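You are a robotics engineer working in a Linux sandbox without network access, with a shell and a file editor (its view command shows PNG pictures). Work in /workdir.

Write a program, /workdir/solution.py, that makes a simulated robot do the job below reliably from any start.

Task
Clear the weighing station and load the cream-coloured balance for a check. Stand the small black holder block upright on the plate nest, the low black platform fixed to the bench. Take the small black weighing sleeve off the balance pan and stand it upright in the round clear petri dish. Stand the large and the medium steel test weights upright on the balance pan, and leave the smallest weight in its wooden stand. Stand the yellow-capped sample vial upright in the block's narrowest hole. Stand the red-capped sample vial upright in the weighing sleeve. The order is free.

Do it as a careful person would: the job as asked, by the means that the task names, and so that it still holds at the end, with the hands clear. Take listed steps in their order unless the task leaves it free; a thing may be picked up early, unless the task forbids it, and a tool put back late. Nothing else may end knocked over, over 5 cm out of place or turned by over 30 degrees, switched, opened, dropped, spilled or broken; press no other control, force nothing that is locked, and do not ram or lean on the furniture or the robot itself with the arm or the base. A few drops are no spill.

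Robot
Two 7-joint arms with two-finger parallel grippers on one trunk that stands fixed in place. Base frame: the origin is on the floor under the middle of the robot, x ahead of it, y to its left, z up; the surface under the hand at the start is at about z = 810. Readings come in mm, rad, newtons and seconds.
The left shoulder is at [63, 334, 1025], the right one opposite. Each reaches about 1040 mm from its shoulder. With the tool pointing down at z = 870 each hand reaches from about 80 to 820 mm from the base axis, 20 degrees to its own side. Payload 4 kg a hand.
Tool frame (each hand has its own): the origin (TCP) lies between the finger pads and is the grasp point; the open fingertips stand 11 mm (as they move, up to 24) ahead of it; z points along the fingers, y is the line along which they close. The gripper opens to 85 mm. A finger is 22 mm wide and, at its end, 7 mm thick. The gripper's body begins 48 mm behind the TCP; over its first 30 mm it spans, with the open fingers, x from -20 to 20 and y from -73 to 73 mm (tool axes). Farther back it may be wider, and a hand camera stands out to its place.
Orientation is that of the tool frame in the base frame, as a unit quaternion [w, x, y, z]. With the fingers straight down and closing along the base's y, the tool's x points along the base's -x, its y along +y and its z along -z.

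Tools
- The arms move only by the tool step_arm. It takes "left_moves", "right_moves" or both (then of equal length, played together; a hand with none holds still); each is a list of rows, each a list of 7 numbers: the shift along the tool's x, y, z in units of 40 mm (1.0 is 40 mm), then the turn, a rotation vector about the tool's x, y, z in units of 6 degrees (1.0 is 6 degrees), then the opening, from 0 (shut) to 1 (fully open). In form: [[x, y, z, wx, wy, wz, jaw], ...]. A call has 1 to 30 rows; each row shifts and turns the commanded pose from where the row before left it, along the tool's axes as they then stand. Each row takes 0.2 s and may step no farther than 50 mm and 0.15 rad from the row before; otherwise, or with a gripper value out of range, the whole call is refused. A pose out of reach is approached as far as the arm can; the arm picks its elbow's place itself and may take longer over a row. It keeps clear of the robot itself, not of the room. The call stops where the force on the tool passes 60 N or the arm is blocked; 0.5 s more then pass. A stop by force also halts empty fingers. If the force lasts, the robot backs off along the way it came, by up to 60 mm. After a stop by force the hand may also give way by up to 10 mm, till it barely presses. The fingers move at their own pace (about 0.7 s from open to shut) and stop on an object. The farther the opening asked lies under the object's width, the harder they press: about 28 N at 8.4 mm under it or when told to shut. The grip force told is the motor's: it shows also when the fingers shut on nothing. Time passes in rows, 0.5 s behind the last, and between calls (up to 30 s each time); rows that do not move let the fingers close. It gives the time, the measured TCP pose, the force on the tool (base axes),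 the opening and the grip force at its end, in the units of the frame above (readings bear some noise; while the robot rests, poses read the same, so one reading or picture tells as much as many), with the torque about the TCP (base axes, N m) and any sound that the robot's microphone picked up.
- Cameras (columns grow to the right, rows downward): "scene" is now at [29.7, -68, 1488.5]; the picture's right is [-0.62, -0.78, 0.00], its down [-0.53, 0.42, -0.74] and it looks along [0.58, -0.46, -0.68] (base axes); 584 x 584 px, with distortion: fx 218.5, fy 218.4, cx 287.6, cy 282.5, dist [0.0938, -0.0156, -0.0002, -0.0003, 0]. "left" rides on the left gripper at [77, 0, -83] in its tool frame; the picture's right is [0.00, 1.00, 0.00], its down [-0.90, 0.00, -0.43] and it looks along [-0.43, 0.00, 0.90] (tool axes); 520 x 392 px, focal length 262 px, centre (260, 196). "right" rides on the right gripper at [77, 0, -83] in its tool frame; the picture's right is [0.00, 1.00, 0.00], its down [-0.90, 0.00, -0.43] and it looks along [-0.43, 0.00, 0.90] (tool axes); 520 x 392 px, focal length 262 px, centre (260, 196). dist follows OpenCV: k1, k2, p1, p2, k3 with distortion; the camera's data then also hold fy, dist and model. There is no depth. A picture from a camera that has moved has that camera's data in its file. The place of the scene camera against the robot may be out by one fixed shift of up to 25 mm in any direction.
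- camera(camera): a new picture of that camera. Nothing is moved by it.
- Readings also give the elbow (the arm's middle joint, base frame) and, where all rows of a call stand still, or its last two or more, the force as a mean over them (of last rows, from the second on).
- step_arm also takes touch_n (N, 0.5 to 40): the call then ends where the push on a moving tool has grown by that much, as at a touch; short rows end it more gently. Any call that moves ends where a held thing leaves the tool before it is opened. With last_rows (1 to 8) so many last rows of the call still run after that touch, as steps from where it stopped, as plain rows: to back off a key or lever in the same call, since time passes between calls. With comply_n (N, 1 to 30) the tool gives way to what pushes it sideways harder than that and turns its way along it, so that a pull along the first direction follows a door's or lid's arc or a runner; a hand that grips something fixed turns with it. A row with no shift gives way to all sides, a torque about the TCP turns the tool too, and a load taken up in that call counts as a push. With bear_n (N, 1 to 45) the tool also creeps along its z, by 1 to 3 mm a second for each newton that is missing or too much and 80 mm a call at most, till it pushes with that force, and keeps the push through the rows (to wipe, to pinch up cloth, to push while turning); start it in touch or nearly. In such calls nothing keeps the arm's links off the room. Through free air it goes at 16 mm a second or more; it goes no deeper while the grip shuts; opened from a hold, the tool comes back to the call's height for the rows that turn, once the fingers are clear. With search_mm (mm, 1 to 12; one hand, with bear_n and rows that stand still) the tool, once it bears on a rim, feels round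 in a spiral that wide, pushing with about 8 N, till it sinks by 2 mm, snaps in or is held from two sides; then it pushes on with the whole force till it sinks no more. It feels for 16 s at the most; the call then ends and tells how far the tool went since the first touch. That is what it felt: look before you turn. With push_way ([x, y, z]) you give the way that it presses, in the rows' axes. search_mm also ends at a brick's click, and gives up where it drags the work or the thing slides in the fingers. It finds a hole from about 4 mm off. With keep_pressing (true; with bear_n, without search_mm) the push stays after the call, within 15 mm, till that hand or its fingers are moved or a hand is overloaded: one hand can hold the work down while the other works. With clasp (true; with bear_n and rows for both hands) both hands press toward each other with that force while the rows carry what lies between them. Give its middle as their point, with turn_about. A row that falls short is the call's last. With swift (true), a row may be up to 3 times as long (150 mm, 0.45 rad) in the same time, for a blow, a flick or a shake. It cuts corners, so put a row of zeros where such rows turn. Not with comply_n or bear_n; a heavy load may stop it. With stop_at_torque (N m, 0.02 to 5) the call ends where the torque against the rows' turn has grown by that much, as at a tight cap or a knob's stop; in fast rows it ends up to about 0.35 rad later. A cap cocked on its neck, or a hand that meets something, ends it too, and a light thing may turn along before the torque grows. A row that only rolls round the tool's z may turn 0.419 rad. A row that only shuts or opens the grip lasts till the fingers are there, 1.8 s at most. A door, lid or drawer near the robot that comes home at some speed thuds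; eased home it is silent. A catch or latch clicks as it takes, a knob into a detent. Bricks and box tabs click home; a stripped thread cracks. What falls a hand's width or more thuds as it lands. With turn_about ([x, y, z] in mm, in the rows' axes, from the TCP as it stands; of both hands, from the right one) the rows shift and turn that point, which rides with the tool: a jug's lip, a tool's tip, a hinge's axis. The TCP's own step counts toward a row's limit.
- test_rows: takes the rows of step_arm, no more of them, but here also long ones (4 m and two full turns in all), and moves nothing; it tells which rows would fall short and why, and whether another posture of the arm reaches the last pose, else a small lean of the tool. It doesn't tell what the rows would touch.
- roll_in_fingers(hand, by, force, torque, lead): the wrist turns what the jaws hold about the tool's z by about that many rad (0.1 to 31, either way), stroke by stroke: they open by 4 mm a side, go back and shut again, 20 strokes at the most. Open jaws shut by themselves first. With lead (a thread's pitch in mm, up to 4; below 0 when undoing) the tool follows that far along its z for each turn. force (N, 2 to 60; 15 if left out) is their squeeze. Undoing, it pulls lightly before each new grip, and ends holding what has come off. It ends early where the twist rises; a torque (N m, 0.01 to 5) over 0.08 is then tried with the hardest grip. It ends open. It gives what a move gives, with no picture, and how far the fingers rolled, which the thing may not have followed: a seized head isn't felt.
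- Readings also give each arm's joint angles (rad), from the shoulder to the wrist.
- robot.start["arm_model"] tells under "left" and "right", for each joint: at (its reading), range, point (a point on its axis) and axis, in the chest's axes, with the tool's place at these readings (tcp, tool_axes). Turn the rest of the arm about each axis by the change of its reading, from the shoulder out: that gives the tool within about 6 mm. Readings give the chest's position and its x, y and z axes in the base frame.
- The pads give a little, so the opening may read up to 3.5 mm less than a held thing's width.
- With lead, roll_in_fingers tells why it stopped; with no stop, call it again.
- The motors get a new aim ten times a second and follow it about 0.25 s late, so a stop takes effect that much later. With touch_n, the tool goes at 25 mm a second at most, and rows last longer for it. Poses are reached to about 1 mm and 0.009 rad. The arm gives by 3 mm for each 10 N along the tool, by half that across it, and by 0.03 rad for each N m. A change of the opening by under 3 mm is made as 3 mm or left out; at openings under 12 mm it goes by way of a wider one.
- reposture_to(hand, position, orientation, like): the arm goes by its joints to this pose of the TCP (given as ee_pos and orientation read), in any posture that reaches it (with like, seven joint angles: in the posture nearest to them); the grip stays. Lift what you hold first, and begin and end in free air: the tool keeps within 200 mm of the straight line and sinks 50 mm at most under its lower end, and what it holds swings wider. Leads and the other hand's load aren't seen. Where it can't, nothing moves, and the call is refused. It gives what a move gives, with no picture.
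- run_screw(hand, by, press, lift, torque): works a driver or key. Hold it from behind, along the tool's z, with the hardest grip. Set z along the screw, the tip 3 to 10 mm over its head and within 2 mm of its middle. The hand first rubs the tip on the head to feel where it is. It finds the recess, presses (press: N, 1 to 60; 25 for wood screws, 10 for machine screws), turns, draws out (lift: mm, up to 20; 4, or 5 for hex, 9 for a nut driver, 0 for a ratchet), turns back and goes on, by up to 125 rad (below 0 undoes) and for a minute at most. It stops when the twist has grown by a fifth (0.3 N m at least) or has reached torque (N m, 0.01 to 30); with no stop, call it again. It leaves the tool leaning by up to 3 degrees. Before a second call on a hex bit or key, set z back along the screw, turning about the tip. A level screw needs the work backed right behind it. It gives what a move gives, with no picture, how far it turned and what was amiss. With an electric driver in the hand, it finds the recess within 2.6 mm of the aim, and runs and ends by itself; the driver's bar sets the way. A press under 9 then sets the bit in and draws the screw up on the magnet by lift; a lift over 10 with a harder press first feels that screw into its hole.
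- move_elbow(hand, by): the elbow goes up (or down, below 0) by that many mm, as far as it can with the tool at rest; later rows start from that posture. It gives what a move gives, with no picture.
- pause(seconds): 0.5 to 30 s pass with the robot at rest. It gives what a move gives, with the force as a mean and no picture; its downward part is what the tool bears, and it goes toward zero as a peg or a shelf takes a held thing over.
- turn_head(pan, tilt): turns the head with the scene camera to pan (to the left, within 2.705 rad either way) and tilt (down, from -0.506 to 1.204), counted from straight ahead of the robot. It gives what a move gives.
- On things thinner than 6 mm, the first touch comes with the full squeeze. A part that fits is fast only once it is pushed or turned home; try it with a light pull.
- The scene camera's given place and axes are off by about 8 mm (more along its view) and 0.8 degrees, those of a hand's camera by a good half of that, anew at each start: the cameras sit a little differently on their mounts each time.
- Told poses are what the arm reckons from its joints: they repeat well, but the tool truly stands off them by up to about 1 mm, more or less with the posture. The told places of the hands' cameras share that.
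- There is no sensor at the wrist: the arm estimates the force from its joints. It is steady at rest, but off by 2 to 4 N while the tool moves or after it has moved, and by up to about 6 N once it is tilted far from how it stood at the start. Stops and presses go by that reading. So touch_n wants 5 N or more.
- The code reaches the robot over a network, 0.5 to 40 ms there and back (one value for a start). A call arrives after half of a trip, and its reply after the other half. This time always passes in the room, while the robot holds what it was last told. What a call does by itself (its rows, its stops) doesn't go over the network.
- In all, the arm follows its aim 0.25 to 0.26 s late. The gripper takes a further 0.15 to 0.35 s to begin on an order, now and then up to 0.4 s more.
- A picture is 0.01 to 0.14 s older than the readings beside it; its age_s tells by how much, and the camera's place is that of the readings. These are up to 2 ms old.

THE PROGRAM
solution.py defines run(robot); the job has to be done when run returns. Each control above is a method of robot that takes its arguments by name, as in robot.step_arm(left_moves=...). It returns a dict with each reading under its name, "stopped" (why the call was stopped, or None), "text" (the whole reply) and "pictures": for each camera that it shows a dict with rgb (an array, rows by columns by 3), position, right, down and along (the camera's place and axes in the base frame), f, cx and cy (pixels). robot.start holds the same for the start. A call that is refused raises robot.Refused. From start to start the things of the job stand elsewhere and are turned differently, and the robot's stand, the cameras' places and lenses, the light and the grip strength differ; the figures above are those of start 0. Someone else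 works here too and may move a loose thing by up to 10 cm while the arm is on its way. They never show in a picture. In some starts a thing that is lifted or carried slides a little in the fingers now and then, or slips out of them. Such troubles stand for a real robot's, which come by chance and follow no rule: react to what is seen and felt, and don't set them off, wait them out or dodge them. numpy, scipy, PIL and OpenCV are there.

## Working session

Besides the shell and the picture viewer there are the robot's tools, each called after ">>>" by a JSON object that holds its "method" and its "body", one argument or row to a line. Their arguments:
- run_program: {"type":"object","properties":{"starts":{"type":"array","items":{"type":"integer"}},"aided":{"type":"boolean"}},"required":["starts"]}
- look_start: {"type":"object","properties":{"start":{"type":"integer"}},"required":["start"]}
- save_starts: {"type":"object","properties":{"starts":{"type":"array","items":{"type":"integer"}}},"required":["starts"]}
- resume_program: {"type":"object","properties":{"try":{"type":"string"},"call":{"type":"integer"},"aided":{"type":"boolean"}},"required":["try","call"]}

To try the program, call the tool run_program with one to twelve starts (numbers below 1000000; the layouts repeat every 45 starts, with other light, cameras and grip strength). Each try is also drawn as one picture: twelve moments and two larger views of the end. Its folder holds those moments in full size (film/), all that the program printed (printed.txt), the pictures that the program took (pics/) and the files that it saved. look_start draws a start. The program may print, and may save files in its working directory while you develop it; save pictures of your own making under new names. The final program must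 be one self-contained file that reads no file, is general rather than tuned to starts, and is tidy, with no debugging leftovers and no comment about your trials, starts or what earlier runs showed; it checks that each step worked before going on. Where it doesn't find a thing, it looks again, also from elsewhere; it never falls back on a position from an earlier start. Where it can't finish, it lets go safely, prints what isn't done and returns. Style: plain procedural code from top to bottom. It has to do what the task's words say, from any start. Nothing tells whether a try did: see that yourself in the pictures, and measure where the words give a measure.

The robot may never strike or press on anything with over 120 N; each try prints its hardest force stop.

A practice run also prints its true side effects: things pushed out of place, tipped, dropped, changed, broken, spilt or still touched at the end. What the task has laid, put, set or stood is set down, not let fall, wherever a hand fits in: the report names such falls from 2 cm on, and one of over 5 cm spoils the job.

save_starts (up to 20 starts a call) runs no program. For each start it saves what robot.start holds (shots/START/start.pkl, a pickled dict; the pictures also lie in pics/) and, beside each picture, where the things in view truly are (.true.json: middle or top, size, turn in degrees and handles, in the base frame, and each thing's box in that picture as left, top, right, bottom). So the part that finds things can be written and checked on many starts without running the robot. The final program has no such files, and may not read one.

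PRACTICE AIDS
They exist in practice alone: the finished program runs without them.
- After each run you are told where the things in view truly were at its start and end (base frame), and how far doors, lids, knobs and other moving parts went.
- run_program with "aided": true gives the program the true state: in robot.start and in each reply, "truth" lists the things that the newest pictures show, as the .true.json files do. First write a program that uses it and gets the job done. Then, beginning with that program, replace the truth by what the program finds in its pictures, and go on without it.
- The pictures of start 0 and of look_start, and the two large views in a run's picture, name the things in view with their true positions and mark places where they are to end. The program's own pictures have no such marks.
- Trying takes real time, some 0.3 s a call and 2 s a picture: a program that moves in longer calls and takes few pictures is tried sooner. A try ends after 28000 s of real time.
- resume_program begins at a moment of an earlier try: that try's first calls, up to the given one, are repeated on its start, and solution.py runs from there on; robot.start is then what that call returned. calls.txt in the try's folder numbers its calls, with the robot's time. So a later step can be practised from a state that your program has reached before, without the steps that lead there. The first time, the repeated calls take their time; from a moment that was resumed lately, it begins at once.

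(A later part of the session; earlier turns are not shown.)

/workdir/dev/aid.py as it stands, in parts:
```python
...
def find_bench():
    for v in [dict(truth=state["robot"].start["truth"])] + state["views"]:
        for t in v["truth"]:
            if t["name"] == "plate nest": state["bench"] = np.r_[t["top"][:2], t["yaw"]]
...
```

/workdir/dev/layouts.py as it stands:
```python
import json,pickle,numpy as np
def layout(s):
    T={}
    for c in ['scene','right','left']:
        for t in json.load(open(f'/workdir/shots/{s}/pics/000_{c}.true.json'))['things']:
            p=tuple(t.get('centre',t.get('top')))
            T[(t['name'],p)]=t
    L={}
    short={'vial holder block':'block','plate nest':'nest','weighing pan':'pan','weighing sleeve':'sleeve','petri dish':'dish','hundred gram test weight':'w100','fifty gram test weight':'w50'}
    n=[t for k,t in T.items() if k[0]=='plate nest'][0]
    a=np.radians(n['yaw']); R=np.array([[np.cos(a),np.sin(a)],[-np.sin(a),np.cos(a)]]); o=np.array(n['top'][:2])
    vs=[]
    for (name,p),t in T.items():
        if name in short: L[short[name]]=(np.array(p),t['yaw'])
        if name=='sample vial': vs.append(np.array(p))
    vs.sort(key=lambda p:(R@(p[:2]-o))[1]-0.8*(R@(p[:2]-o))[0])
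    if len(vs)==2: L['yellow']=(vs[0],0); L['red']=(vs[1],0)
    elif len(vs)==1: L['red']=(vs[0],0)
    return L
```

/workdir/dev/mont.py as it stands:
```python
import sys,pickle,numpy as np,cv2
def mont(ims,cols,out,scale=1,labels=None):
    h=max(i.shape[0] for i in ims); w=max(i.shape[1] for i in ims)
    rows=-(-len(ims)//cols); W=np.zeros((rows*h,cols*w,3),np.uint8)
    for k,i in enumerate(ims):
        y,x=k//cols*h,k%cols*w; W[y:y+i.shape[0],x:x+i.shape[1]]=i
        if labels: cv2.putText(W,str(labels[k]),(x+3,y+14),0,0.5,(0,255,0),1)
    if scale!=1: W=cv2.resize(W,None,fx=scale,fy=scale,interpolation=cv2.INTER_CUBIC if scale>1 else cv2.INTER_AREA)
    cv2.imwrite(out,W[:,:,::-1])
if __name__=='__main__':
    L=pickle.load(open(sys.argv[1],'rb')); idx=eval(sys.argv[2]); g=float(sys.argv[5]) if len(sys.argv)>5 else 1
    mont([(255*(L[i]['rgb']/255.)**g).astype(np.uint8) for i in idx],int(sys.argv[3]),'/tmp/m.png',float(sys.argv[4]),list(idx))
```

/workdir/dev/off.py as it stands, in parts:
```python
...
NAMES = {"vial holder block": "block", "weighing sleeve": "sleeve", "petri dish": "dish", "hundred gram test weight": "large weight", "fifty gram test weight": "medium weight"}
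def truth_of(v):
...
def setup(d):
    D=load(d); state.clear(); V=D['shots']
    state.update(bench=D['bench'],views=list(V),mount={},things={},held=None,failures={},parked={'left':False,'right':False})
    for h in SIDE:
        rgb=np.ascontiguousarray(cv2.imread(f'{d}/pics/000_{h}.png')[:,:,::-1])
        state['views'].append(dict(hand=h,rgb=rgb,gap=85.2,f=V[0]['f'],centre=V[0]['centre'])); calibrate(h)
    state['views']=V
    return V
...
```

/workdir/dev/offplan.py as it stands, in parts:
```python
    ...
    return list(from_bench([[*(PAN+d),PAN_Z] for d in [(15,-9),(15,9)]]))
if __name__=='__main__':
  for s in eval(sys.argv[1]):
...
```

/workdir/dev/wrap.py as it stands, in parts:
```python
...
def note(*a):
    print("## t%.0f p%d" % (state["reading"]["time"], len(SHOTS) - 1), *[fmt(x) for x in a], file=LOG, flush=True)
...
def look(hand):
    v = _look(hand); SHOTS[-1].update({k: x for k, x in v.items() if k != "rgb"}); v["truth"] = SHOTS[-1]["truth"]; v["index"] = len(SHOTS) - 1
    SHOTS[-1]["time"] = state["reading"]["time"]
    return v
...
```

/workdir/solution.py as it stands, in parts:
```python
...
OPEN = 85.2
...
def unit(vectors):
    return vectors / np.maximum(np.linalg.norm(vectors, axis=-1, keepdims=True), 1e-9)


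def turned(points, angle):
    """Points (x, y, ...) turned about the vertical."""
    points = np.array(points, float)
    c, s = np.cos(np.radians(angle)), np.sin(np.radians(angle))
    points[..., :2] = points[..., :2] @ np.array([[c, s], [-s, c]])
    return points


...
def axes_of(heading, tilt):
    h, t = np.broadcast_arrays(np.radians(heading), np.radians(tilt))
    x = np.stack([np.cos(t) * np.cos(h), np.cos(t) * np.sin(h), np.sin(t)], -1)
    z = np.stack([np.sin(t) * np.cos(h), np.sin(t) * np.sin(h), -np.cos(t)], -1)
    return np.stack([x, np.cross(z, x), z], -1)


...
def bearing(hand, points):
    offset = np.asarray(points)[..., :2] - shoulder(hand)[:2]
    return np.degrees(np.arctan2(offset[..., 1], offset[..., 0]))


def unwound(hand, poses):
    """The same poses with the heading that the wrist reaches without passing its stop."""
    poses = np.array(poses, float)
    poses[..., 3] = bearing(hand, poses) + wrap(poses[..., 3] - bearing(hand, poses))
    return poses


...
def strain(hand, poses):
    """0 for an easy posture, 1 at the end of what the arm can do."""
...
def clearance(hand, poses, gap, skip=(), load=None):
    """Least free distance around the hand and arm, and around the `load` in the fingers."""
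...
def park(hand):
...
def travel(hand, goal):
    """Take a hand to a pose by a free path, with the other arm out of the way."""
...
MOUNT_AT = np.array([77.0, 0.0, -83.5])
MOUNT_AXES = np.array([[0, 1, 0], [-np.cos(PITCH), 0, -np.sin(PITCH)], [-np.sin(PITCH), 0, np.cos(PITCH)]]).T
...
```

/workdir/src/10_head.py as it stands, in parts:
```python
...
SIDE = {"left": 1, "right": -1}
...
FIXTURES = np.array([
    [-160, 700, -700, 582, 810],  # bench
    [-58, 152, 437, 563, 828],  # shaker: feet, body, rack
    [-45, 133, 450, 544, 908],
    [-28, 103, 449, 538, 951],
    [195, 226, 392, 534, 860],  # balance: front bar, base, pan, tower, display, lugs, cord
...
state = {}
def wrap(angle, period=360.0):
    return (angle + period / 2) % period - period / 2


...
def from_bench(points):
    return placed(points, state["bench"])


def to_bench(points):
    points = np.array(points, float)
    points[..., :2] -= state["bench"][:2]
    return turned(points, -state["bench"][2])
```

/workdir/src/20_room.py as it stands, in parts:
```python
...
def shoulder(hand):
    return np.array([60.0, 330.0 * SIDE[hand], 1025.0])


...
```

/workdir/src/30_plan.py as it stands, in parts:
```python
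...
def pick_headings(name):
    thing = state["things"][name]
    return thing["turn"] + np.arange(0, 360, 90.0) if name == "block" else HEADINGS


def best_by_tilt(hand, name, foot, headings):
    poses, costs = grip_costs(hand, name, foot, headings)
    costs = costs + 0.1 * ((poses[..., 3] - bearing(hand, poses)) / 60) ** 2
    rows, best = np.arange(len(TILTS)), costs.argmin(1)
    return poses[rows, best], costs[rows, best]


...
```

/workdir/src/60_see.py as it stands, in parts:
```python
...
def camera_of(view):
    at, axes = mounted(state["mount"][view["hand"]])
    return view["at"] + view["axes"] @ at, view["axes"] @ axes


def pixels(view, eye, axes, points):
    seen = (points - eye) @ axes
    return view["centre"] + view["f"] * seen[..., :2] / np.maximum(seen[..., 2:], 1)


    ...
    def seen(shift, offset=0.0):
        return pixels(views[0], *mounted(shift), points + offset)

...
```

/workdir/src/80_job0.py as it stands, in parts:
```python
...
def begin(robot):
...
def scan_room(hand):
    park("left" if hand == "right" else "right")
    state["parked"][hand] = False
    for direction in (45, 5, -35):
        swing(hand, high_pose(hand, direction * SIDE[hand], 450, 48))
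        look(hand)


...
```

View /tmp/m.png

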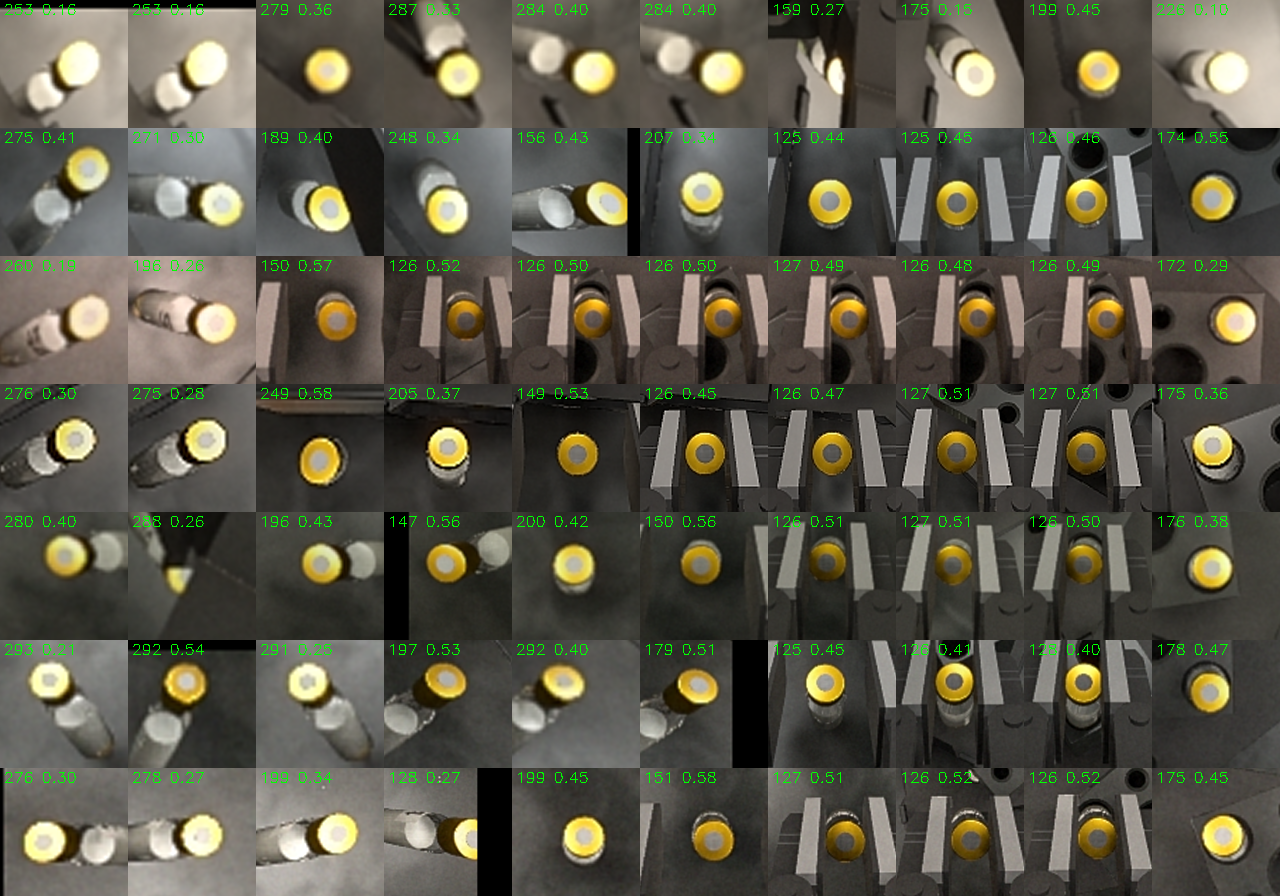

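```bash
cd /workdir; cat > /tmp/b.py <<'E'
exec(open('/workdir/dev/off.py').read())
for d in sorted(glob.glob('runs/00[78]*')):
    V=setup(d); last={}
    for v in V:
        for n,t in truth_of(v).items():
            if n==v['held']: last.pop(n,None); continue
            if n in last and np.linalg.norm(last[n][0][:2]-t[:2])>12: print(d[5:],n,'idx',last[n][1],v['index'],to_bench(last[n][0][:3]).round(),to_bench(t[:3]).round(),'turn',last[n][0][3],t[3],'hand dist',[int(np.linalg.norm(V[i]['at']-last[n][0][:3])) for i in range(last[n][1],v['index']+1)][-6:])
            last[n]=(t,v['index'])
E
python3 /tmp/b.py; grep -h "##" runs/008_start1/log.txt runs/008_start6/log.txt | cut -c1-170
```

```text
007_start0 large weight idx 72 73 [310. 471. 867.] [322. 489. 865.] turn -100.0 -100.0 hand dist [96, 59]
008_start11 block idx 15 16 [221. 102. 810.] [282. 119. 810.] turn 177.0 176.0 hand dist [144, 88]
008_start15 large weight idx 28 29 [ 16. 322. 810.] [-53. 327. 810.] turn -80.0 -73.0 hand dist [131, 76]
## t49 p14 pick block right [782.5,98.8,859.6,8.0,46.0] [781.7,-233.5,888.6,60.0,46.0] 0.32 True
## t77 p27 pick sleeve right [690.5,318.4,899.6,50.0,46.0] [902.9,-160.0,845.6,-20.0,46.0] 1.02 True
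## t93 p34 carry stopped time: 92.8
## t120 p48 pick sleeve right [824.4,38.0,841.6,-0.0,46.0] [902.9,-160.0,845.6,-20.0,46.0] 0.57 True
## t147 p60 pick large weight left [417.0,-63.1,844.3,-80.0,30.0] [678.6,315.6,902.3,-10.0,30.0] 0.11 True
## t192 p72 pick medium weight left [550.0,45.3,842.3,10.0,20.0] [642.2,304.7,900.3,0.0,20.0] 0.27 True
## t218 p84 pick red vial right [480.7,-25.5,860.6,60.0,46.0] [903.5,-162.5,867.6,-10.0,46.0] 0.59 True
## t264 p98 pick yellow vial right [816.5,-284.6,865.6,50.0,46.0] [760.5,-233.8,919.6,30.0,46.0] 2.82 True
## t49 p14 pick block left [530.2,743.5,861.3,22.0,20.0] [761.4,444.9,890.3,30.0,20.0] 0.03 True
## t74 p26 pick sleeve left [296.0,722.0,901.3,90.0,30.0] [696.8,755.0,847.3,30.0,30.0] 0.07 True
## t102 p38 pick large weight left [561.8,352.0,844.3,-30.0,30.0] [287.8,754.5,902.3,30.0,30.0] 0.20 True
## t134 p50 pick medium weight left [442.6,430.1,842.3,70.0,20.0] [290.3,719.5,900.3,80.0,20.0] 0.34 True
## t160 p63 pick yellow vial left [757.4,651.9,867.3,20.0,30.0] [764.8,465.5,921.3,-10.0,30.0] 0.51 True
## t191 p75 pick red vial left [415.9,364.6,862.3,-60.0,20.0] [699.4,755.9,869.3,30.0,20.0] 0.70 True
```

```bash
cd /workdir; cat > /tmp/b.py <<'E'
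import sys; sys.argv=['']; 
exec(open('/workdir/dev/offplan.py').read().split("if __name__")[0])
import cv2
for s in [2,10,39,19,29,24,42,14,21,32,33,41,44]:
    setup(s); T=state['things']; o=[]
    for n in T:
        if n in('dish',): continue
        c={h:best_by_tilt(h,n,T[n]['at'],pick_headings(n))[1].min() for h in SIDE}
        if min(c.values())>3: o.append(f"{n}{to_bench(T[n]['at'])[:2].round().tolist()} t{wrap(T[n]['turn']-state['bench'][2],90):.0f} c{min(c.values()):.1f} r{[int(np.linalg.norm(T[n]['at'][:2]-shoulder(h)[:2])) for h in SIDE]}")
    print(s,state['bench'].round(),'; '.join(o))
k=1.2; im=np.full((int(950*k),int(800*k),3),255,np.uint8); P=lambda x,y:(int((x+230)*k),int((630-y)*k))
for x0,x1,y0,y1,t in FIXTURES: cv2.rectangle(im,P(x0,y0),P(x1,y1),(120,120,120),1); cv2.putText(im,str(int(t)),P(x0+2,y0+2),0,.35,(0,0,0))
C={'block':(0,0,0),'sleeve':(255,0,255),'large weight':(255,0,0),'medium weight':(255,180,0),'yellow vial':(0,200,220),'red vial':(0,0,255),'dish':(0,170,0)}
for s in range(45):
    setup(s)
    for n,t in state['things'].items():
        b=to_bench(t['at']); cv2.circle(im,P(*b[:2]),5,C[n],-1); cv2.putText(im,str(s),P(b[0]+5,b[1]),0,.33,C[n])
cv2.imwrite('/tmp/m.png',im)
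E
python3 /tmp/b.py
```

```text
2 [ 446. -716.    0.] block[361.0, 334.0] t4 cinf r[1031, 748]; red vial[31.0, 552.0] t0 cinf r[646, 448]
10 [ 786. -296.   45.] block[59.0, 91.0] t27 cinf r[875, 717]
39 [ 786. -296.   45.] block[66.0, 71.0] t-9 cinf r[895, 734]; yellow vial[263.0, -175.0] t-45 cinf r[1179, 1040]
19 [ 396. -716.    0.] medium weight[-14.0, 427.0] t42 cinf r[697, 324]
29 [ 715. -509.   45.] medium weight[-8.0, 441.0] t6 cinf r[630, 360]
24 [ 396. -716.    0.] block[50.0, 405.0] t17 cinf r[748, 386]
42 [ 786. -226.   45.] yellow vial[322.0, -23.0] t-45 cinf r[1029, 1020]; red vial[141.0, 494.0] t-45 cinf r[488, 730]
14 [ 396. -716.    0.] 
21 [ 786. -226.   45.] medium weight[72.0, 421.0] t-34 c6.7 r[521, 659]
32 [ 396. -716.    0.] medium weight[-42.0, 203.0] t-40 c4.4 r[892, 346]
33 [ 396. -716.    0.] 
41 [ 786. -226.   45.] medium weight[133.0, 291.0] t44 c6.3 r[665, 734]
44 [ 786. -226.   45.] block[56.0, 412.0] t-7 c4.8 r[524, 643]
```

View /tmp/m.png

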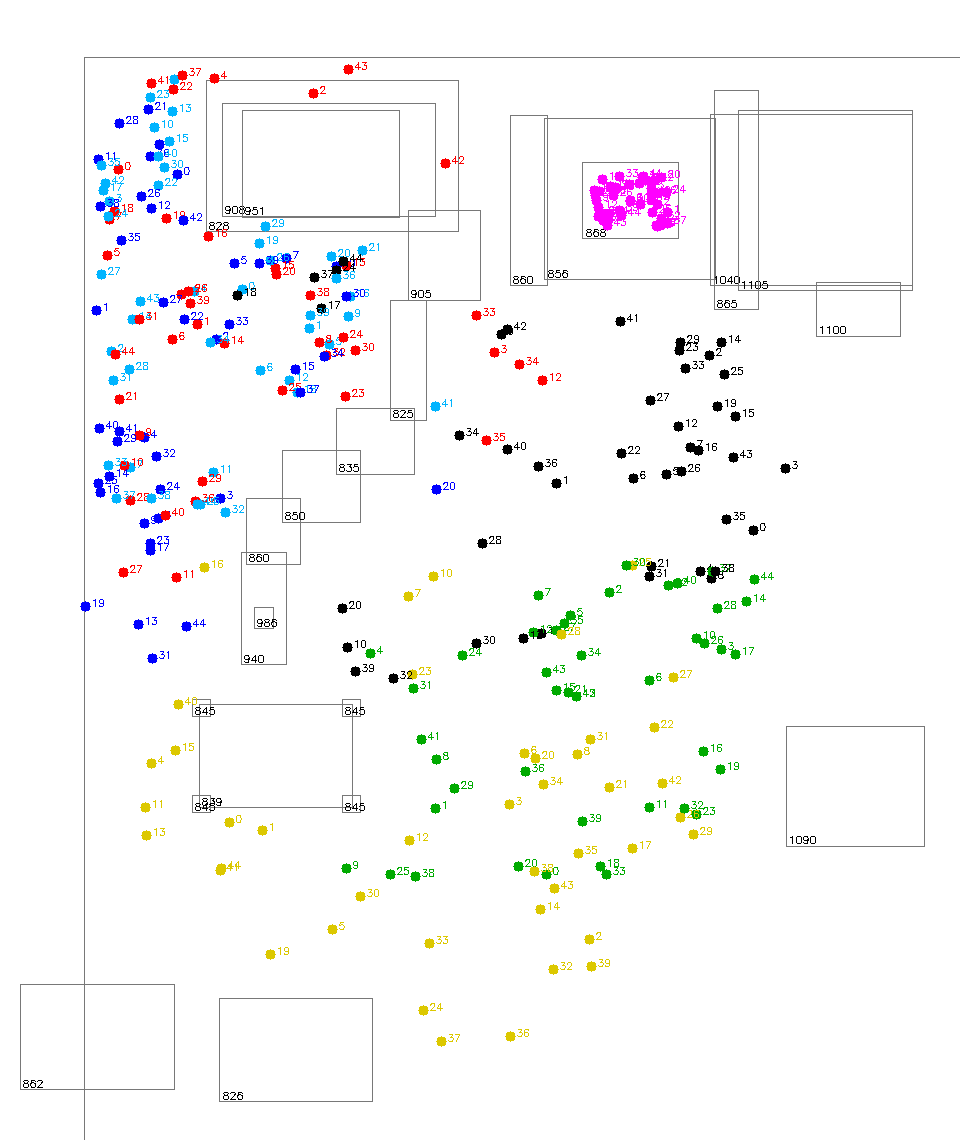

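```bash
cd /workdir; cat > /tmp/b.py <<'E'
exec(open('/workdir/dev/off.py').read())
V=setup('runs/007_start0'); seen={}
for v in V:
    for t in v['truth']:
        p=t.get('centre',t.get('top'))
        if p is None or t['name'] in NAMES: continue
        seen.setdefault(t['name'],{})[tuple(to_bench(p).round().astype(int).tolist())]=t
for n,g in seen.items():
    t=list(g.values())[0]
    print(n,len(g),list(g)[:3],t.get('size'),t.get('foot_top_z'),np.round(to_bench(t['corners'])).astype(int).tolist() if 'corners' in t else '')
ims=[]
for d in sorted(glob.glob('runs/00[78]*')):
    V=setup(d)
    for v in V[3:]:
        eye,axes=camera_of(v); c=from_bench([45,495,880]); uv=pixels(v,eye,axes,c)
        if 110<uv[0]<410 and 70<uv[1]<270 and np.linalg.norm(eye-c)<420: ims.append((d[5:],v['index'],to_bench(eye).round().astype(int).tolist()))
print(len(ims),ims[:40])
E
python3 /tmp/b.py
```

```text
plate nest 1 [(0, 0, 839)] [129.0, 87.0] None 
weighing pan 4 [(295, 463, 868), (295, 463, 866), (295, 463, 867)] [80.0, 64.0] None 
sample vial 13 [(-39, -55, 833), (-131, 489, 833), (-167, -199, 836)] [15.0, 15.0, 46.0] [810.0, 856.0] 
holder block narrow hole 8 [(399, 170, 835), (398, 169, 835), (399, 169, 850)] [16.0, 16.0] None 
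glass vial 10 [(-10, 117, 962), (-13, 483, 926), (-13, 503, 926)] [15.0, 15.0, 45.0] [940.0, 985.0] 
front clamp jaw 1 [(-10, 96, 925)] None None 
rear clamp jaw 1 [(-10, 139, 925)] None None 
vial clamp module 1 [(-10, 124, 875)] [36.0, 80.0, 130.0] [810.0, 939.0] 
air hose 2 [(45, 230, 838), (38, 233, 819)] None None [[109, 276, 798], [-18, 180, 857], [-18, 166, 856], [110, 275, 805]]
vial cap 17 [(67, 463, 946), (47, 463, 946), (87, 463, 946)] [15.0, 15.0, 10.0] [941.0, 950.0] 
microplate lid 1 [(13, -242, 823)] [128.0, 85.0, 5.0] [820.0, 826.0] 
microplate 1 [(13, -242, 817)] [128.0, 85.0, 14.0] [810.0, 824.0] 
balance cable 1 [(473, 374, 954)] None None [[501, 389, 1072], [445, 369, 826], [445, 369, 826], [497, 380, 1070]]
shaker lead 2 [(130, 404, 854), (118, 411, 841)] None None [[144, 467, 878], [100, 341, 822], [100, 341, 822], [151, 459, 879]]
shaker lead tail 2 [(107, 304, 816), (99, 305, 816)] None None [[100, 334, 822], [100, 334, 822], [110, 287, 796], [110, 287, 801]]
clamp sensor lead 1 [(29, 231, 821)] None None [[96, 283, 807], [-18, 180, 838], [-14, 151, 845], [96, 283, 797]]
vial rack 1 [(37, 493, 915)] [128.0, 86.0, 28.0] [901.0, 929.0] 
shaker platform 1 [(46, 497, 897)] None None 
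23 [('007_start0', 14, [102, 540, 1131]), ('007_start0', 44, [-104, 488, 1121]), ('008_start1', 14, [95, 536, 1122]), ('008_start1', 48, [98, 537, 1121]), ('008_start1', 91, [-76, 356, 1078]), ('008_start11', 14, [94, 539, 1132]), ('008_start15', 14, [95, 537, 1127]), ('008_start15', 49, [-71, 517, 1113]), ('008_start15', 55, [-83, 368, 1036]), ('008_start15', 56, [-42, 386, 991]), ('008_start15', 57, [-42, 385, 991]), ('008_start15', 58, [-41, 386, 961]), ('008_start15', 59, [-40, 387, 961]), ('008_start15', 60, [-41, 386, 976]), ('008_start15', 61, [-43, 387, 1023]), ('008_start15', 101, [94, 536, 1126]), ('008_start23', 14, [95, 530, 1136]), ('008_start35', 14, [93, 535, 1132]), ('008_start35', 37, [92, 536, 1134]), ('008_start35', 58, [-69, 517, 1132]), ('008_start35', 69, [92, 535, 1133]), ('008_start6', 3, [-47, 398, 1111]), ('008_start6', 14, [162, 503, 1122])]
```

```bash
cd /workdir; cat > dev/explore.py <<'E'

def side_look(point, az, el, dist):
    point = from_bench(point); want = turned([np.cos(np.radians(el)), 0, np.sin(np.radians(el))], az + state["bench"][2]); best = (1e9,)
    for hand in SIDE:
        sw, tilt, far = (a.ravel() for a in np.meshgrid(np.arange(-130, 131, 10.0), np.arange(-35, 90, 5.), [1, 1.25, 1.6]))
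        heading = bearing(hand, point) + sw; axes = axes_of(heading, tilt); d = axes @ MOUNT_AXES @ unit(np.array([0, -0.2, 1]))
        eyes = point - dist * far[:, None] * d
        poses = unwound(hand, np.column_stack([eyes - axes @ MOUNT_AT, heading, tilt])); hard = strain(hand, poses)
        cost = np.linalg.norm(d + want, axis=1) * 5 + hard ** 2 + (far - 1) + .3 * state["parked"][hand] + 100 * (hard > .85) + 100 * (poses[:, 2] < 900) + 100 * (clearance(hand, poses, OPEN) < 30)
        if cost.min() < best[0]: best = (cost.min(), hand, poses[cost.argmin()])
    if best[0] < 3.5 and travel(best[1], best[2]): look(best[1]); note("side", to_bench(point), az, el, best[0])

def run(robot):
    begin(robot)
    scan_room("right" if robot.start["head pan, tilt"][0] < 0.3 else "left")
    find_bench()
    for az, el in ((0, 90), (180, 50), (180, 30), (225, 35), (270, 55), (270, 30), (315, 40), (0, 55), (45, 45), (90, 60), (90, 35), (135, 40)):
        side_look([45, 495, 870], az, el, 250)
    for az, el in ((180, 30), (90, 45), (0, 35), (270, 40), (0, 90)):
        side_look([0, 140, 880], az, el, 240)
    for az, el in ((180, 30), (270, 35), (225, 35)):
        side_look([110, 340, 840], az, el, 250); side_look([360, 420, 900], az, el, 300)
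    for hand in SIDE: park(hand)
E
cat src/[1-7]*.py src/80_job0.py dev/explore.py dev/wrap.py dev/aid.py > solution.py; python3 -c "import ast;ast.parse(open('solution.py').read())"
```

```text
(no output)
```

>>> {"method": "run_program", "body": {
  "starts": [2,42,6],
  "aided": true
}}

```text
start 2: the program ran to its end; ended at 203 s after 86 calls; force stops 0; side effects: none; picture: runs/009_start2/film.png
truly, at the start (base frame, mm): vial holder block middle [807.0, -382.0, 836.0], turned 94.0 degrees; plate nest top [446.0, -716.0, 839.0], turned 0.0 degrees; weighing sleeve top [764.0, -256.0, 871.0], turned -78.0 degrees; petri dish top [724.0, -580.0, 814.0], turned 94.0 degrees; hundred gram test weight middle [396.0, -369.0, 829.0], turned -107.0 degrees; weighing pan top [742.0, -253.0, 868.0], turned 0.0 degrees; fifty gram test weight middle [309.0, -379.0, 825.0], turned 127.0 degrees; sample vial middle [707.0, -869.0, 833.0], turned -20.0 degrees; holder block narrow hole top [794.0, -395.0, 835.0], turned 94.0 degrees; sample vial middle [477.0, -164.0, 833.0], turned -177.0 degrees; vial cap middle [454.0, -193.0, 946.0], turned 165.0 degrees; vial cap middle [434.0, -193.0, 946.0], turned -30.0 degrees; vial cap middle [474.0, -193.0, 946.0], turned -53.0 degrees; vial cap middle [494.0, -193.0, 946.0], turned -58.0 degrees; vial cap middle [514.0, -193.0, 946.0], turned -89.0 degrees; glass vial middle [454.0, -193.0, 926.0], turned 165.0 degrees
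truly, at the end (base frame, mm): vial holder block middle [807.0, -382.0, 836.0], turned 94.0 degrees; plate nest top [446.0, -716.0, 839.0], turned 0.0 degrees; weighing sleeve top [764.0, -256.0, 871.0], turned -78.0 degrees; petri dish top [724.0, -580.0, 814.0], turned 94.0 degrees; hundred gram test weight middle [396.0, -369.0, 829.0], turned -107.0 degrees; weighing pan top [742.0, -253.0, 868.0], turned 0.0 degrees; fifty gram test weight middle [309.0, -379.0, 825.0], turned 127.0 degrees; sample vial middle [707.0, -869.0, 833.0], turned -20.0 degrees; holder block narrow hole top [794.0, -395.0, 835.0], turned 94.0 degrees; sample vial middle [477.0, -164.0, 833.0], turned -177.0 degrees; emergency stop middle [135.0, -719.0, 899.0], slid to 0.0 (shut 0.0, open 6.0); clamp valve middle [132.0, -795.0, 862.0], turned to 0.0 degrees (shut 0.0, open 90.0); air pump switch middle [72.0, -795.0, 862.0], turned to 0.0 degrees (shut 0.0, open 90.0); shaker run key middle [6.0, -717.0, 876.0], slid to -0.0 (shut 0.0, open 2.0); glass vial middle [437.0, -599.0, 962.0], turned 30.0 degrees; shaker heat dial middle [7.0, -796.0, 862.0], turned to -60.0 degrees (shut -60.0, open 60.0)
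truly, parts that move: rear clamp jaw slides from -1 (shut) to 3 (open) mm: -1.1 at the start, -1.1 to -1.1 on the way, -1.1 at the end; front clamp jaw slides from -1 (shut) to 3 (open) mm: -1.1 at the start, -1.1 to -1.1 on the way, -1.1 at the end; air pump switch turns from 0 (shut) to 90 (open) degrees: 0 at the start, 0 to 0 on the way, 0 at the end; shaker run key slides from 0 (shut) to 2 (open) mm: -0 at the start, -0 to -0 on the way, -0 at the end; shaker heat dial turns from -60 (shut) to 60 (open) degrees: -60 at the start, -60 to -60 on the way, -60 at the end; emergency stop slides from 0 (shut) to 6 (open) mm: 0 at the start, 0 to 0 on the way, 0 at the end; clamp valve turns from 0 (shut) to 90 (open) degrees: 0 at the start, 0 to 0 on the way, 0 at the end
real 157 s, cpu 5 s, 26 pictures

start 42: the program ran to its end; ended at 315 s after 128 calls; force stops 0; side effects: none; picture: runs/009_start42/film.png
truly, at the start (base frame, mm): vial holder block middle [671.0, 162.0, 836.0], turned 50.0 degrees; plate nest top [786.0, -226.0, 839.0], turned 45.0 degrees; weighing sleeve top [676.0, 327.0, 871.0], turned 117.0 degrees; hundred gram test weight middle [416.0, 35.0, 829.0], turned 47.0 degrees; weighing pan top [668.0, 310.0, 868.0], turned 45.0 degrees; fifty gram test weight middle [348.0, 11.0, 825.0], turned 71.0 degrees; sample vial middle [1030.0, -14.0, 833.0], turned 104.0 degrees; holder block narrow hole top [653.0, 161.0, 835.0], turned 50.0 degrees; sample vial middle [537.0, 223.0, 833.0], turned -139.0 degrees; vial cap middle [478.0, 206.0, 946.0], turned -69.0 degrees; vial cap middle [465.0, 192.0, 946.0], turned -44.0 degrees; vial cap middle [493.0, 191.0, 946.0], turned -91.0 degrees; vial cap middle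 [451.0, 177.0, 946.0], turned -13.0 degrees; glass vial middle [478.0, 206.0, 926.0], turned -69.0 degrees; vial cap middle [507.0, 178.0, 946.0], turned -120.0 degrees; vial cap middle [436.0, 163.0, 946.0], turned -8.0 degrees
truly, at the end (base frame, mm): vial holder block middle [671.0, 162.0, 836.0], turned 50.0 degrees; plate nest top [786.0, -226.0, 839.0], turned 45.0 degrees; weighing sleeve top [676.0, 327.0, 871.0], turned 117.0 degrees; petri dish top [974.0, -164.0, 814.0], turned -7.0 degrees; hundred gram test weight middle [416.0, 35.0, 829.0], turned 47.0 degrees; weighing pan top [668.0, 310.0, 868.0], turned 45.0 degrees; fifty gram test weight middle [348.0, 11.0, 825.0], turned 71.0 degrees; sample vial middle [1030.0, -14.0, 833.0], turned 104.0 degrees; holder block narrow hole top [653.0, 161.0, 835.0], turned 50.0 degrees; barrier belt middle [145.0, 784.0, 929.0], its own corners [[-156.0, 1076.0, 905.0], [447.0, 492.0, 905.0], [447.0, 492.0, 955.0], [-156.0, 1076.0, 955.0]], 8% lying open
truly, parts that move: rear clamp jaw slides from -1 (shut) to 3 (open) mm: -1.1 at the start, -1.1 to -1.1 on the way, -1.1 at the end; emergency stop slides from 0 (shut) to 6 (open) mm: 0 at the start, 0 to 0 on the way, 0 at the end; shaker run key slides from 0 (shut) to 2 (open) mm: -0 at the start, -0 to -0 on the way, -0 at the end; clamp valve turns from 0 (shut) to 90 (open) degrees: 0 at the start, 0 to 0 on the way, 0 at the end; air pump switch turns from 0 (shut) to 90 (open) degrees: 0 at the start, 0 to 0 on the way, 0 at the end; shaker heat dial turns from -60 (shut) to 60 (open) degrees: -60 at the start, -60 to -60 on the way, -60 at the end; mains switch turns from 0 (shut) to 90 (open) degrees: 90 at the start, 90 to 90 on the way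, 90 at the end; shaker speed dial turns from -60 (shut) to 60 (open) degrees: -60 at the start, -60 to -60 on the way, -60 at the end
real 251 s, cpu 5 s, 25 pictures

start 6: the program ran to its end; ended at 220 s after 92 calls; force stops 0; side effects: none; picture: runs/009_start6/film.png
truly, at the start (base frame, mm): vial holder block middle [534.0, 745.0, 836.0], turned -68.0 degrees; plate nest top [765.0, 447.0, 839.0], turned 90.0 degrees; weighing sleeve top [296.0, 728.0, 871.0], turned -44.0 degrees; petri dish top [702.0, 758.0, 814.0], turned -87.0 degrees; hundred gram test weight middle [567.0, 349.0, 829.0], turned -58.0 degrees; weighing pan top [303.0, 742.0, 868.0], turned 90.0 degrees; fifty gram test weight middle [444.0, 434.0, 825.0], turned -171.0 degrees; sample vial middle [763.0, 654.0, 833.0], turned 102.0 degrees; holder block narrow hole top [542.0, 762.0, 835.0], turned -68.0 degrees; sample vial middle [418.0, 361.0, 833.0], turned 56.0 degrees; vial cap middle [303.0, 494.0, 946.0], turned -72.0 degrees; vial cap middle [303.0, 514.0, 946.0], turned -76.0 degrees; vial cap middle [303.0, 474.0, 946.0], turned -118.0 degrees; vial cap middle [303.0, 534.0, 946.0], turned -161.0 degrees; vial cap middle [303.0, 454.0, 946.0], turned 142.0 degrees; vial cap middle [283.0, 474.0, 946.0], turned 83.0 degrees
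truly, at the end (base frame, mm): vial holder block middle [534.0, 745.0, 836.0], turned -68.0 degrees; plate nest top [765.0, 447.0, 839.0], turned 90.0 degrees; weighing sleeve top [296.0, 728.0, 871.0], turned -44.0 degrees; petri dish top [702.0, 758.0, 814.0], turned -87.0 degrees; hundred gram test weight middle [567.0, 349.0, 829.0], turned -58.0 degrees; weighing pan top [303.0, 742.0, 868.0], turned 90.0 degrees; fifty gram test weight middle [444.0, 434.0, 825.0], turned -171.0 degrees; sample vial middle [763.0, 654.0, 833.0], turned 102.0 degrees; holder block narrow hole top [542.0, 762.0, 835.0], turned -68.0 degrees; sample vial middle [418.0, 361.0, 833.0], turned 56.0 degrees; balance power key middle [255.0, 865.0, 1065.0], slid to -0.0 (shut 0.0, open 2.0); balance tare key middle [300.0, 865.0, 1065.0], slid to -0.0 (shut 0.0, open 2.0); balance calibrate key middle [345.0, 865.0, 1065.0], slid to -0.0 (shut 0.0, open 2.0); vial cap middle [243.0, 534.0, 946.0], turned -24.0 degrees; vial cap middle [263.0, 534.0, 946.0], turned -46.0 degrees; vial cap middle [283.0, 534.0, 946.0], turned -75.0 degrees
truly, parts that move: balance calibrate key slides from 0 (shut) to 2 (open) mm: -0 at the start, -0 to -0 on the way, -0 at the end; balance tare key slides from 0 (shut) to 2 (open) mm: -0 at the start, -0 to -0 on the way, -0 at the end; balance power key slides from 0 (shut) to 2 (open) mm: -0 at the start, -0 to -0 on the way, -0 at the end; rear clamp jaw slides from -1 (shut) to 3 (open) mm: -1.1 at the start, -1.1 to -1.1 on the way, -1.1 at the end; front clamp jaw slides from -1 (shut) to 3 (open) mm: -1.1 at the start, -1.1 to -1.1 on the way, -1.1 at the end; emergency stop slides from 0 (shut) to 6 (open) mm: 0 at the start, 0 to 0 on the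 way, 0 at the end
real 169 s, cpu 5 s, 26 pictures
```

```bash
cd /workdir; cat > dev/fix.py <<'E'
exec(open('/workdir/dev/off.py').read())
def draw(v,c,half,size=512,boxes=None,g=.55):
    eye,axes=camera_of(v); c=from_bench(c); uv=pixels(v,eye,axes,c); k=size/2/(half*v['f']/((c-eye)@axes[:,2]))
    im=cv2.warpAffine(v['rgb'],np.array([[k,0,size/2-k*uv[0]],[0,k,size/2-k*uv[1]]]),(size,size),flags=cv2.INTER_CUBIC); im=(255*(im/255.)**g).astype(np.uint8)
    Q=lambda p: tuple(np.round(((pixels(v,eye,axes,from_bench(p))-uv)*k+size/2)*4).astype(int).tolist())
    for i,(x0,x1,y0,y1,t) in enumerate(boxes if boxes is not None else []):
        C=[(x0,y0),(x1,y0),(x1,y1),(x0,y1)]; col=[(255,0,0),(0,255,0),(0,255,255),(255,255,0),(255,0,255),(255,128,0)][i%6]
        for a,b in zip(C,C[1:]+C[:1]): cv2.line(im,Q([*a,t]),Q([*b,t]),col,1,cv2.LINE_AA,2)
    cv2.putText(im,str(to_bench(eye).round().astype(int).tolist()),(5,size-6),0,.45,(255,255,0))
    return im
E
cat > /tmp/b.py <<'E'
exec(open('/workdir/dev/fix.py').read())
ims=[];lab=[]
for s,idx in ((2,[3,5,8,10,12,13]),(42,[3,9,10]),(6,[4,7,9])):
    V=setup(f'runs/009_start{s}')
    for i in idx: ims.append(draw(V[i],[45,495,870],135,400)); lab.append(f'{s}:{i}')
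mont(ims,4,'/tmp/m.png',1,lab)
E
python3 /tmp/b.py
```

```text
(no output)
```

View /tmp/m.png

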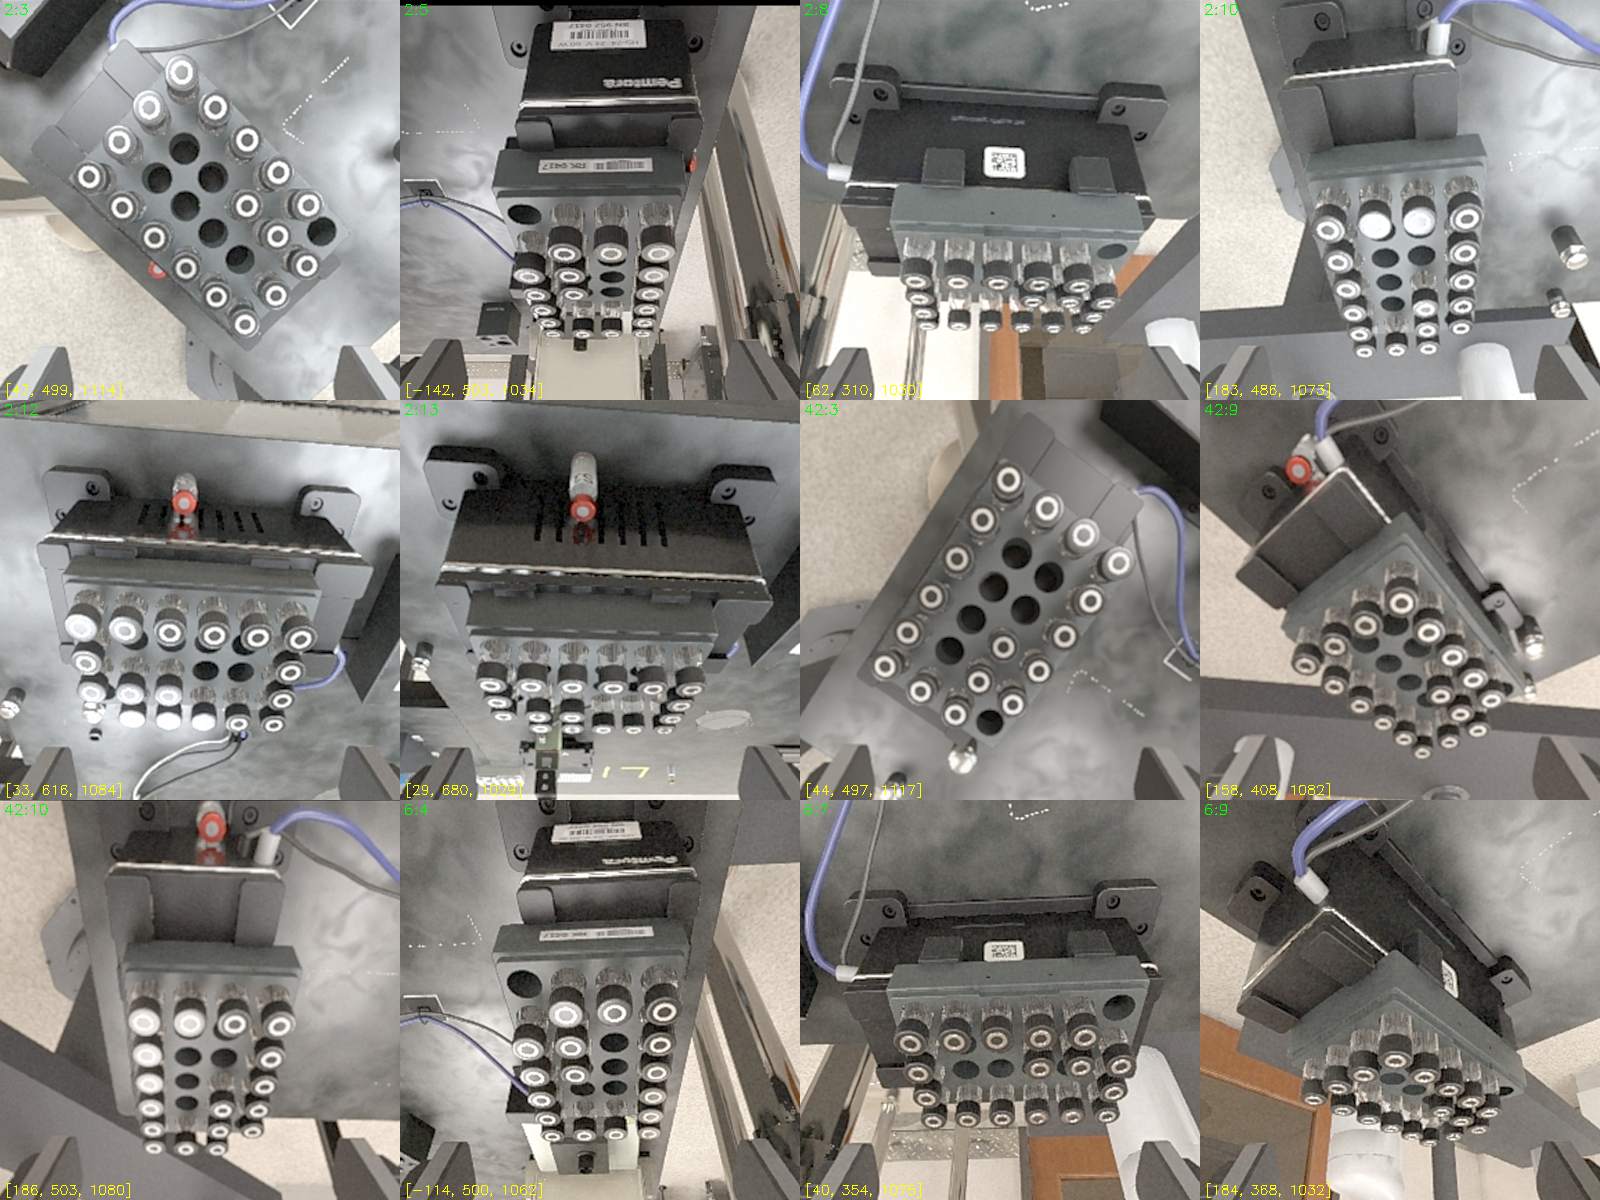

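```bash
cd /workdir; cat > /tmp/b.py <<'E'
exec(open('/workdir/dev/fix.py').read())
B=[[-39,131,452,542,886],[-39,131,452,542,905],[-27,101,450,536,929],[-56,-20,435,470,820],[112,148,435,470,820],[-56,-20,524,559,820],[112,148,524,559,820],[-39,131,452,542,810]]
ims=[];lab=[]
for s,idx in ((2,[3,5,8,13]),(42,[10]),(6,[9])):
    V=setup(f'runs/009_start{s}')
    for i in idx: ims.append(draw(V[i],[45,495,860],125,520,B)); lab.append(f'{s}:{i}')
mont(ims,3,'/tmp/m.png',1,lab)
E
python3 /tmp/b.py
```

```text
(no output)
```

View /tmp/m.png

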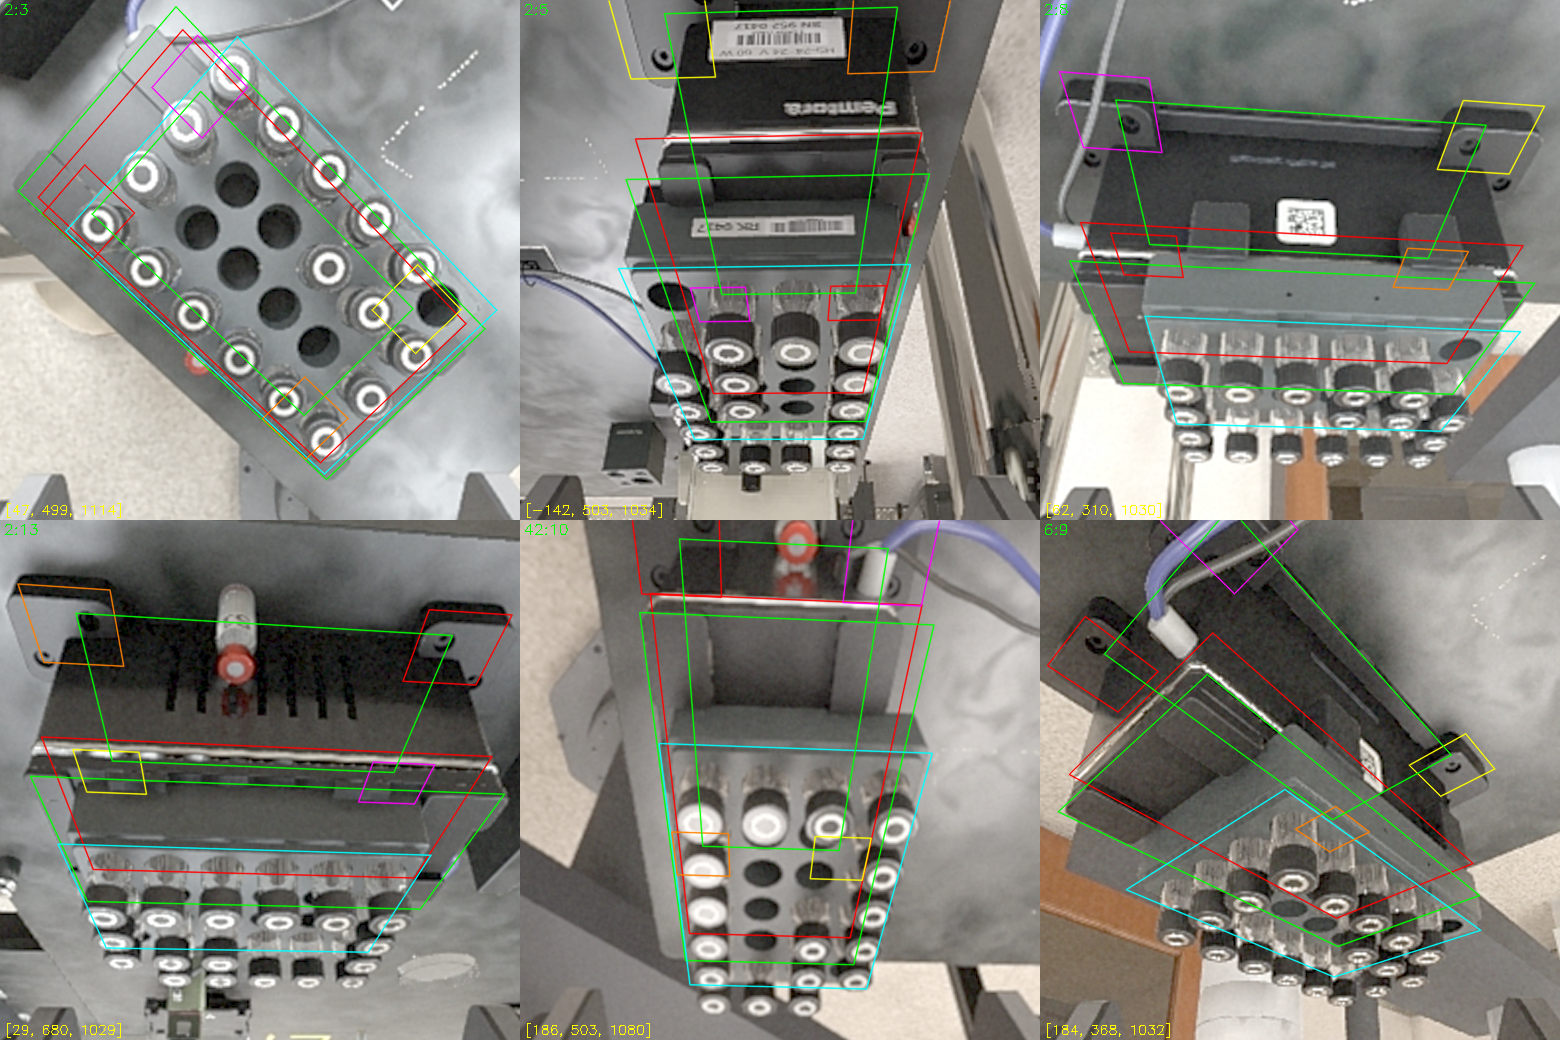

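```bash
cd /workdir; cat > /tmp/b.py <<'E'
exec(open('/workdir/dev/fix.py').read())
B=[[-28,8,84,164,810],[-28,8,84,164,939],[-18,-2,109,125,985]]
ims=[];lab=[]
for s,idx in ((2,[15,16,17,19]),(6,[15,16,17,18])):
    V=setup(f'runs/009_start{s}')
    for i in idx: ims.append(draw(V[i],[0,150,880],130,400,B)); lab.append(f'{s}:{i}')
V=setup('runs/009_start2')
B=[[195,226,392,534,860],[224,366,397,531,856],[362,530,392,535,1040],[365,402,372,555,865],[385,530,388,538,1105]]
for i in (22,23,25): ims.append(draw(V[i],[360,420,900] if i%2 else [110,340,840],170,400,B)); lab.append(f'2:{i}')
V=setup('runs/009_start6'); ims.append(draw(V[23],[360,420,900],170,400,B)); lab.append('6:23')
mont(ims,4,'/tmp/m.png',1,lab)
E
python3 /tmp/b.py
```

```text
(no output)
```

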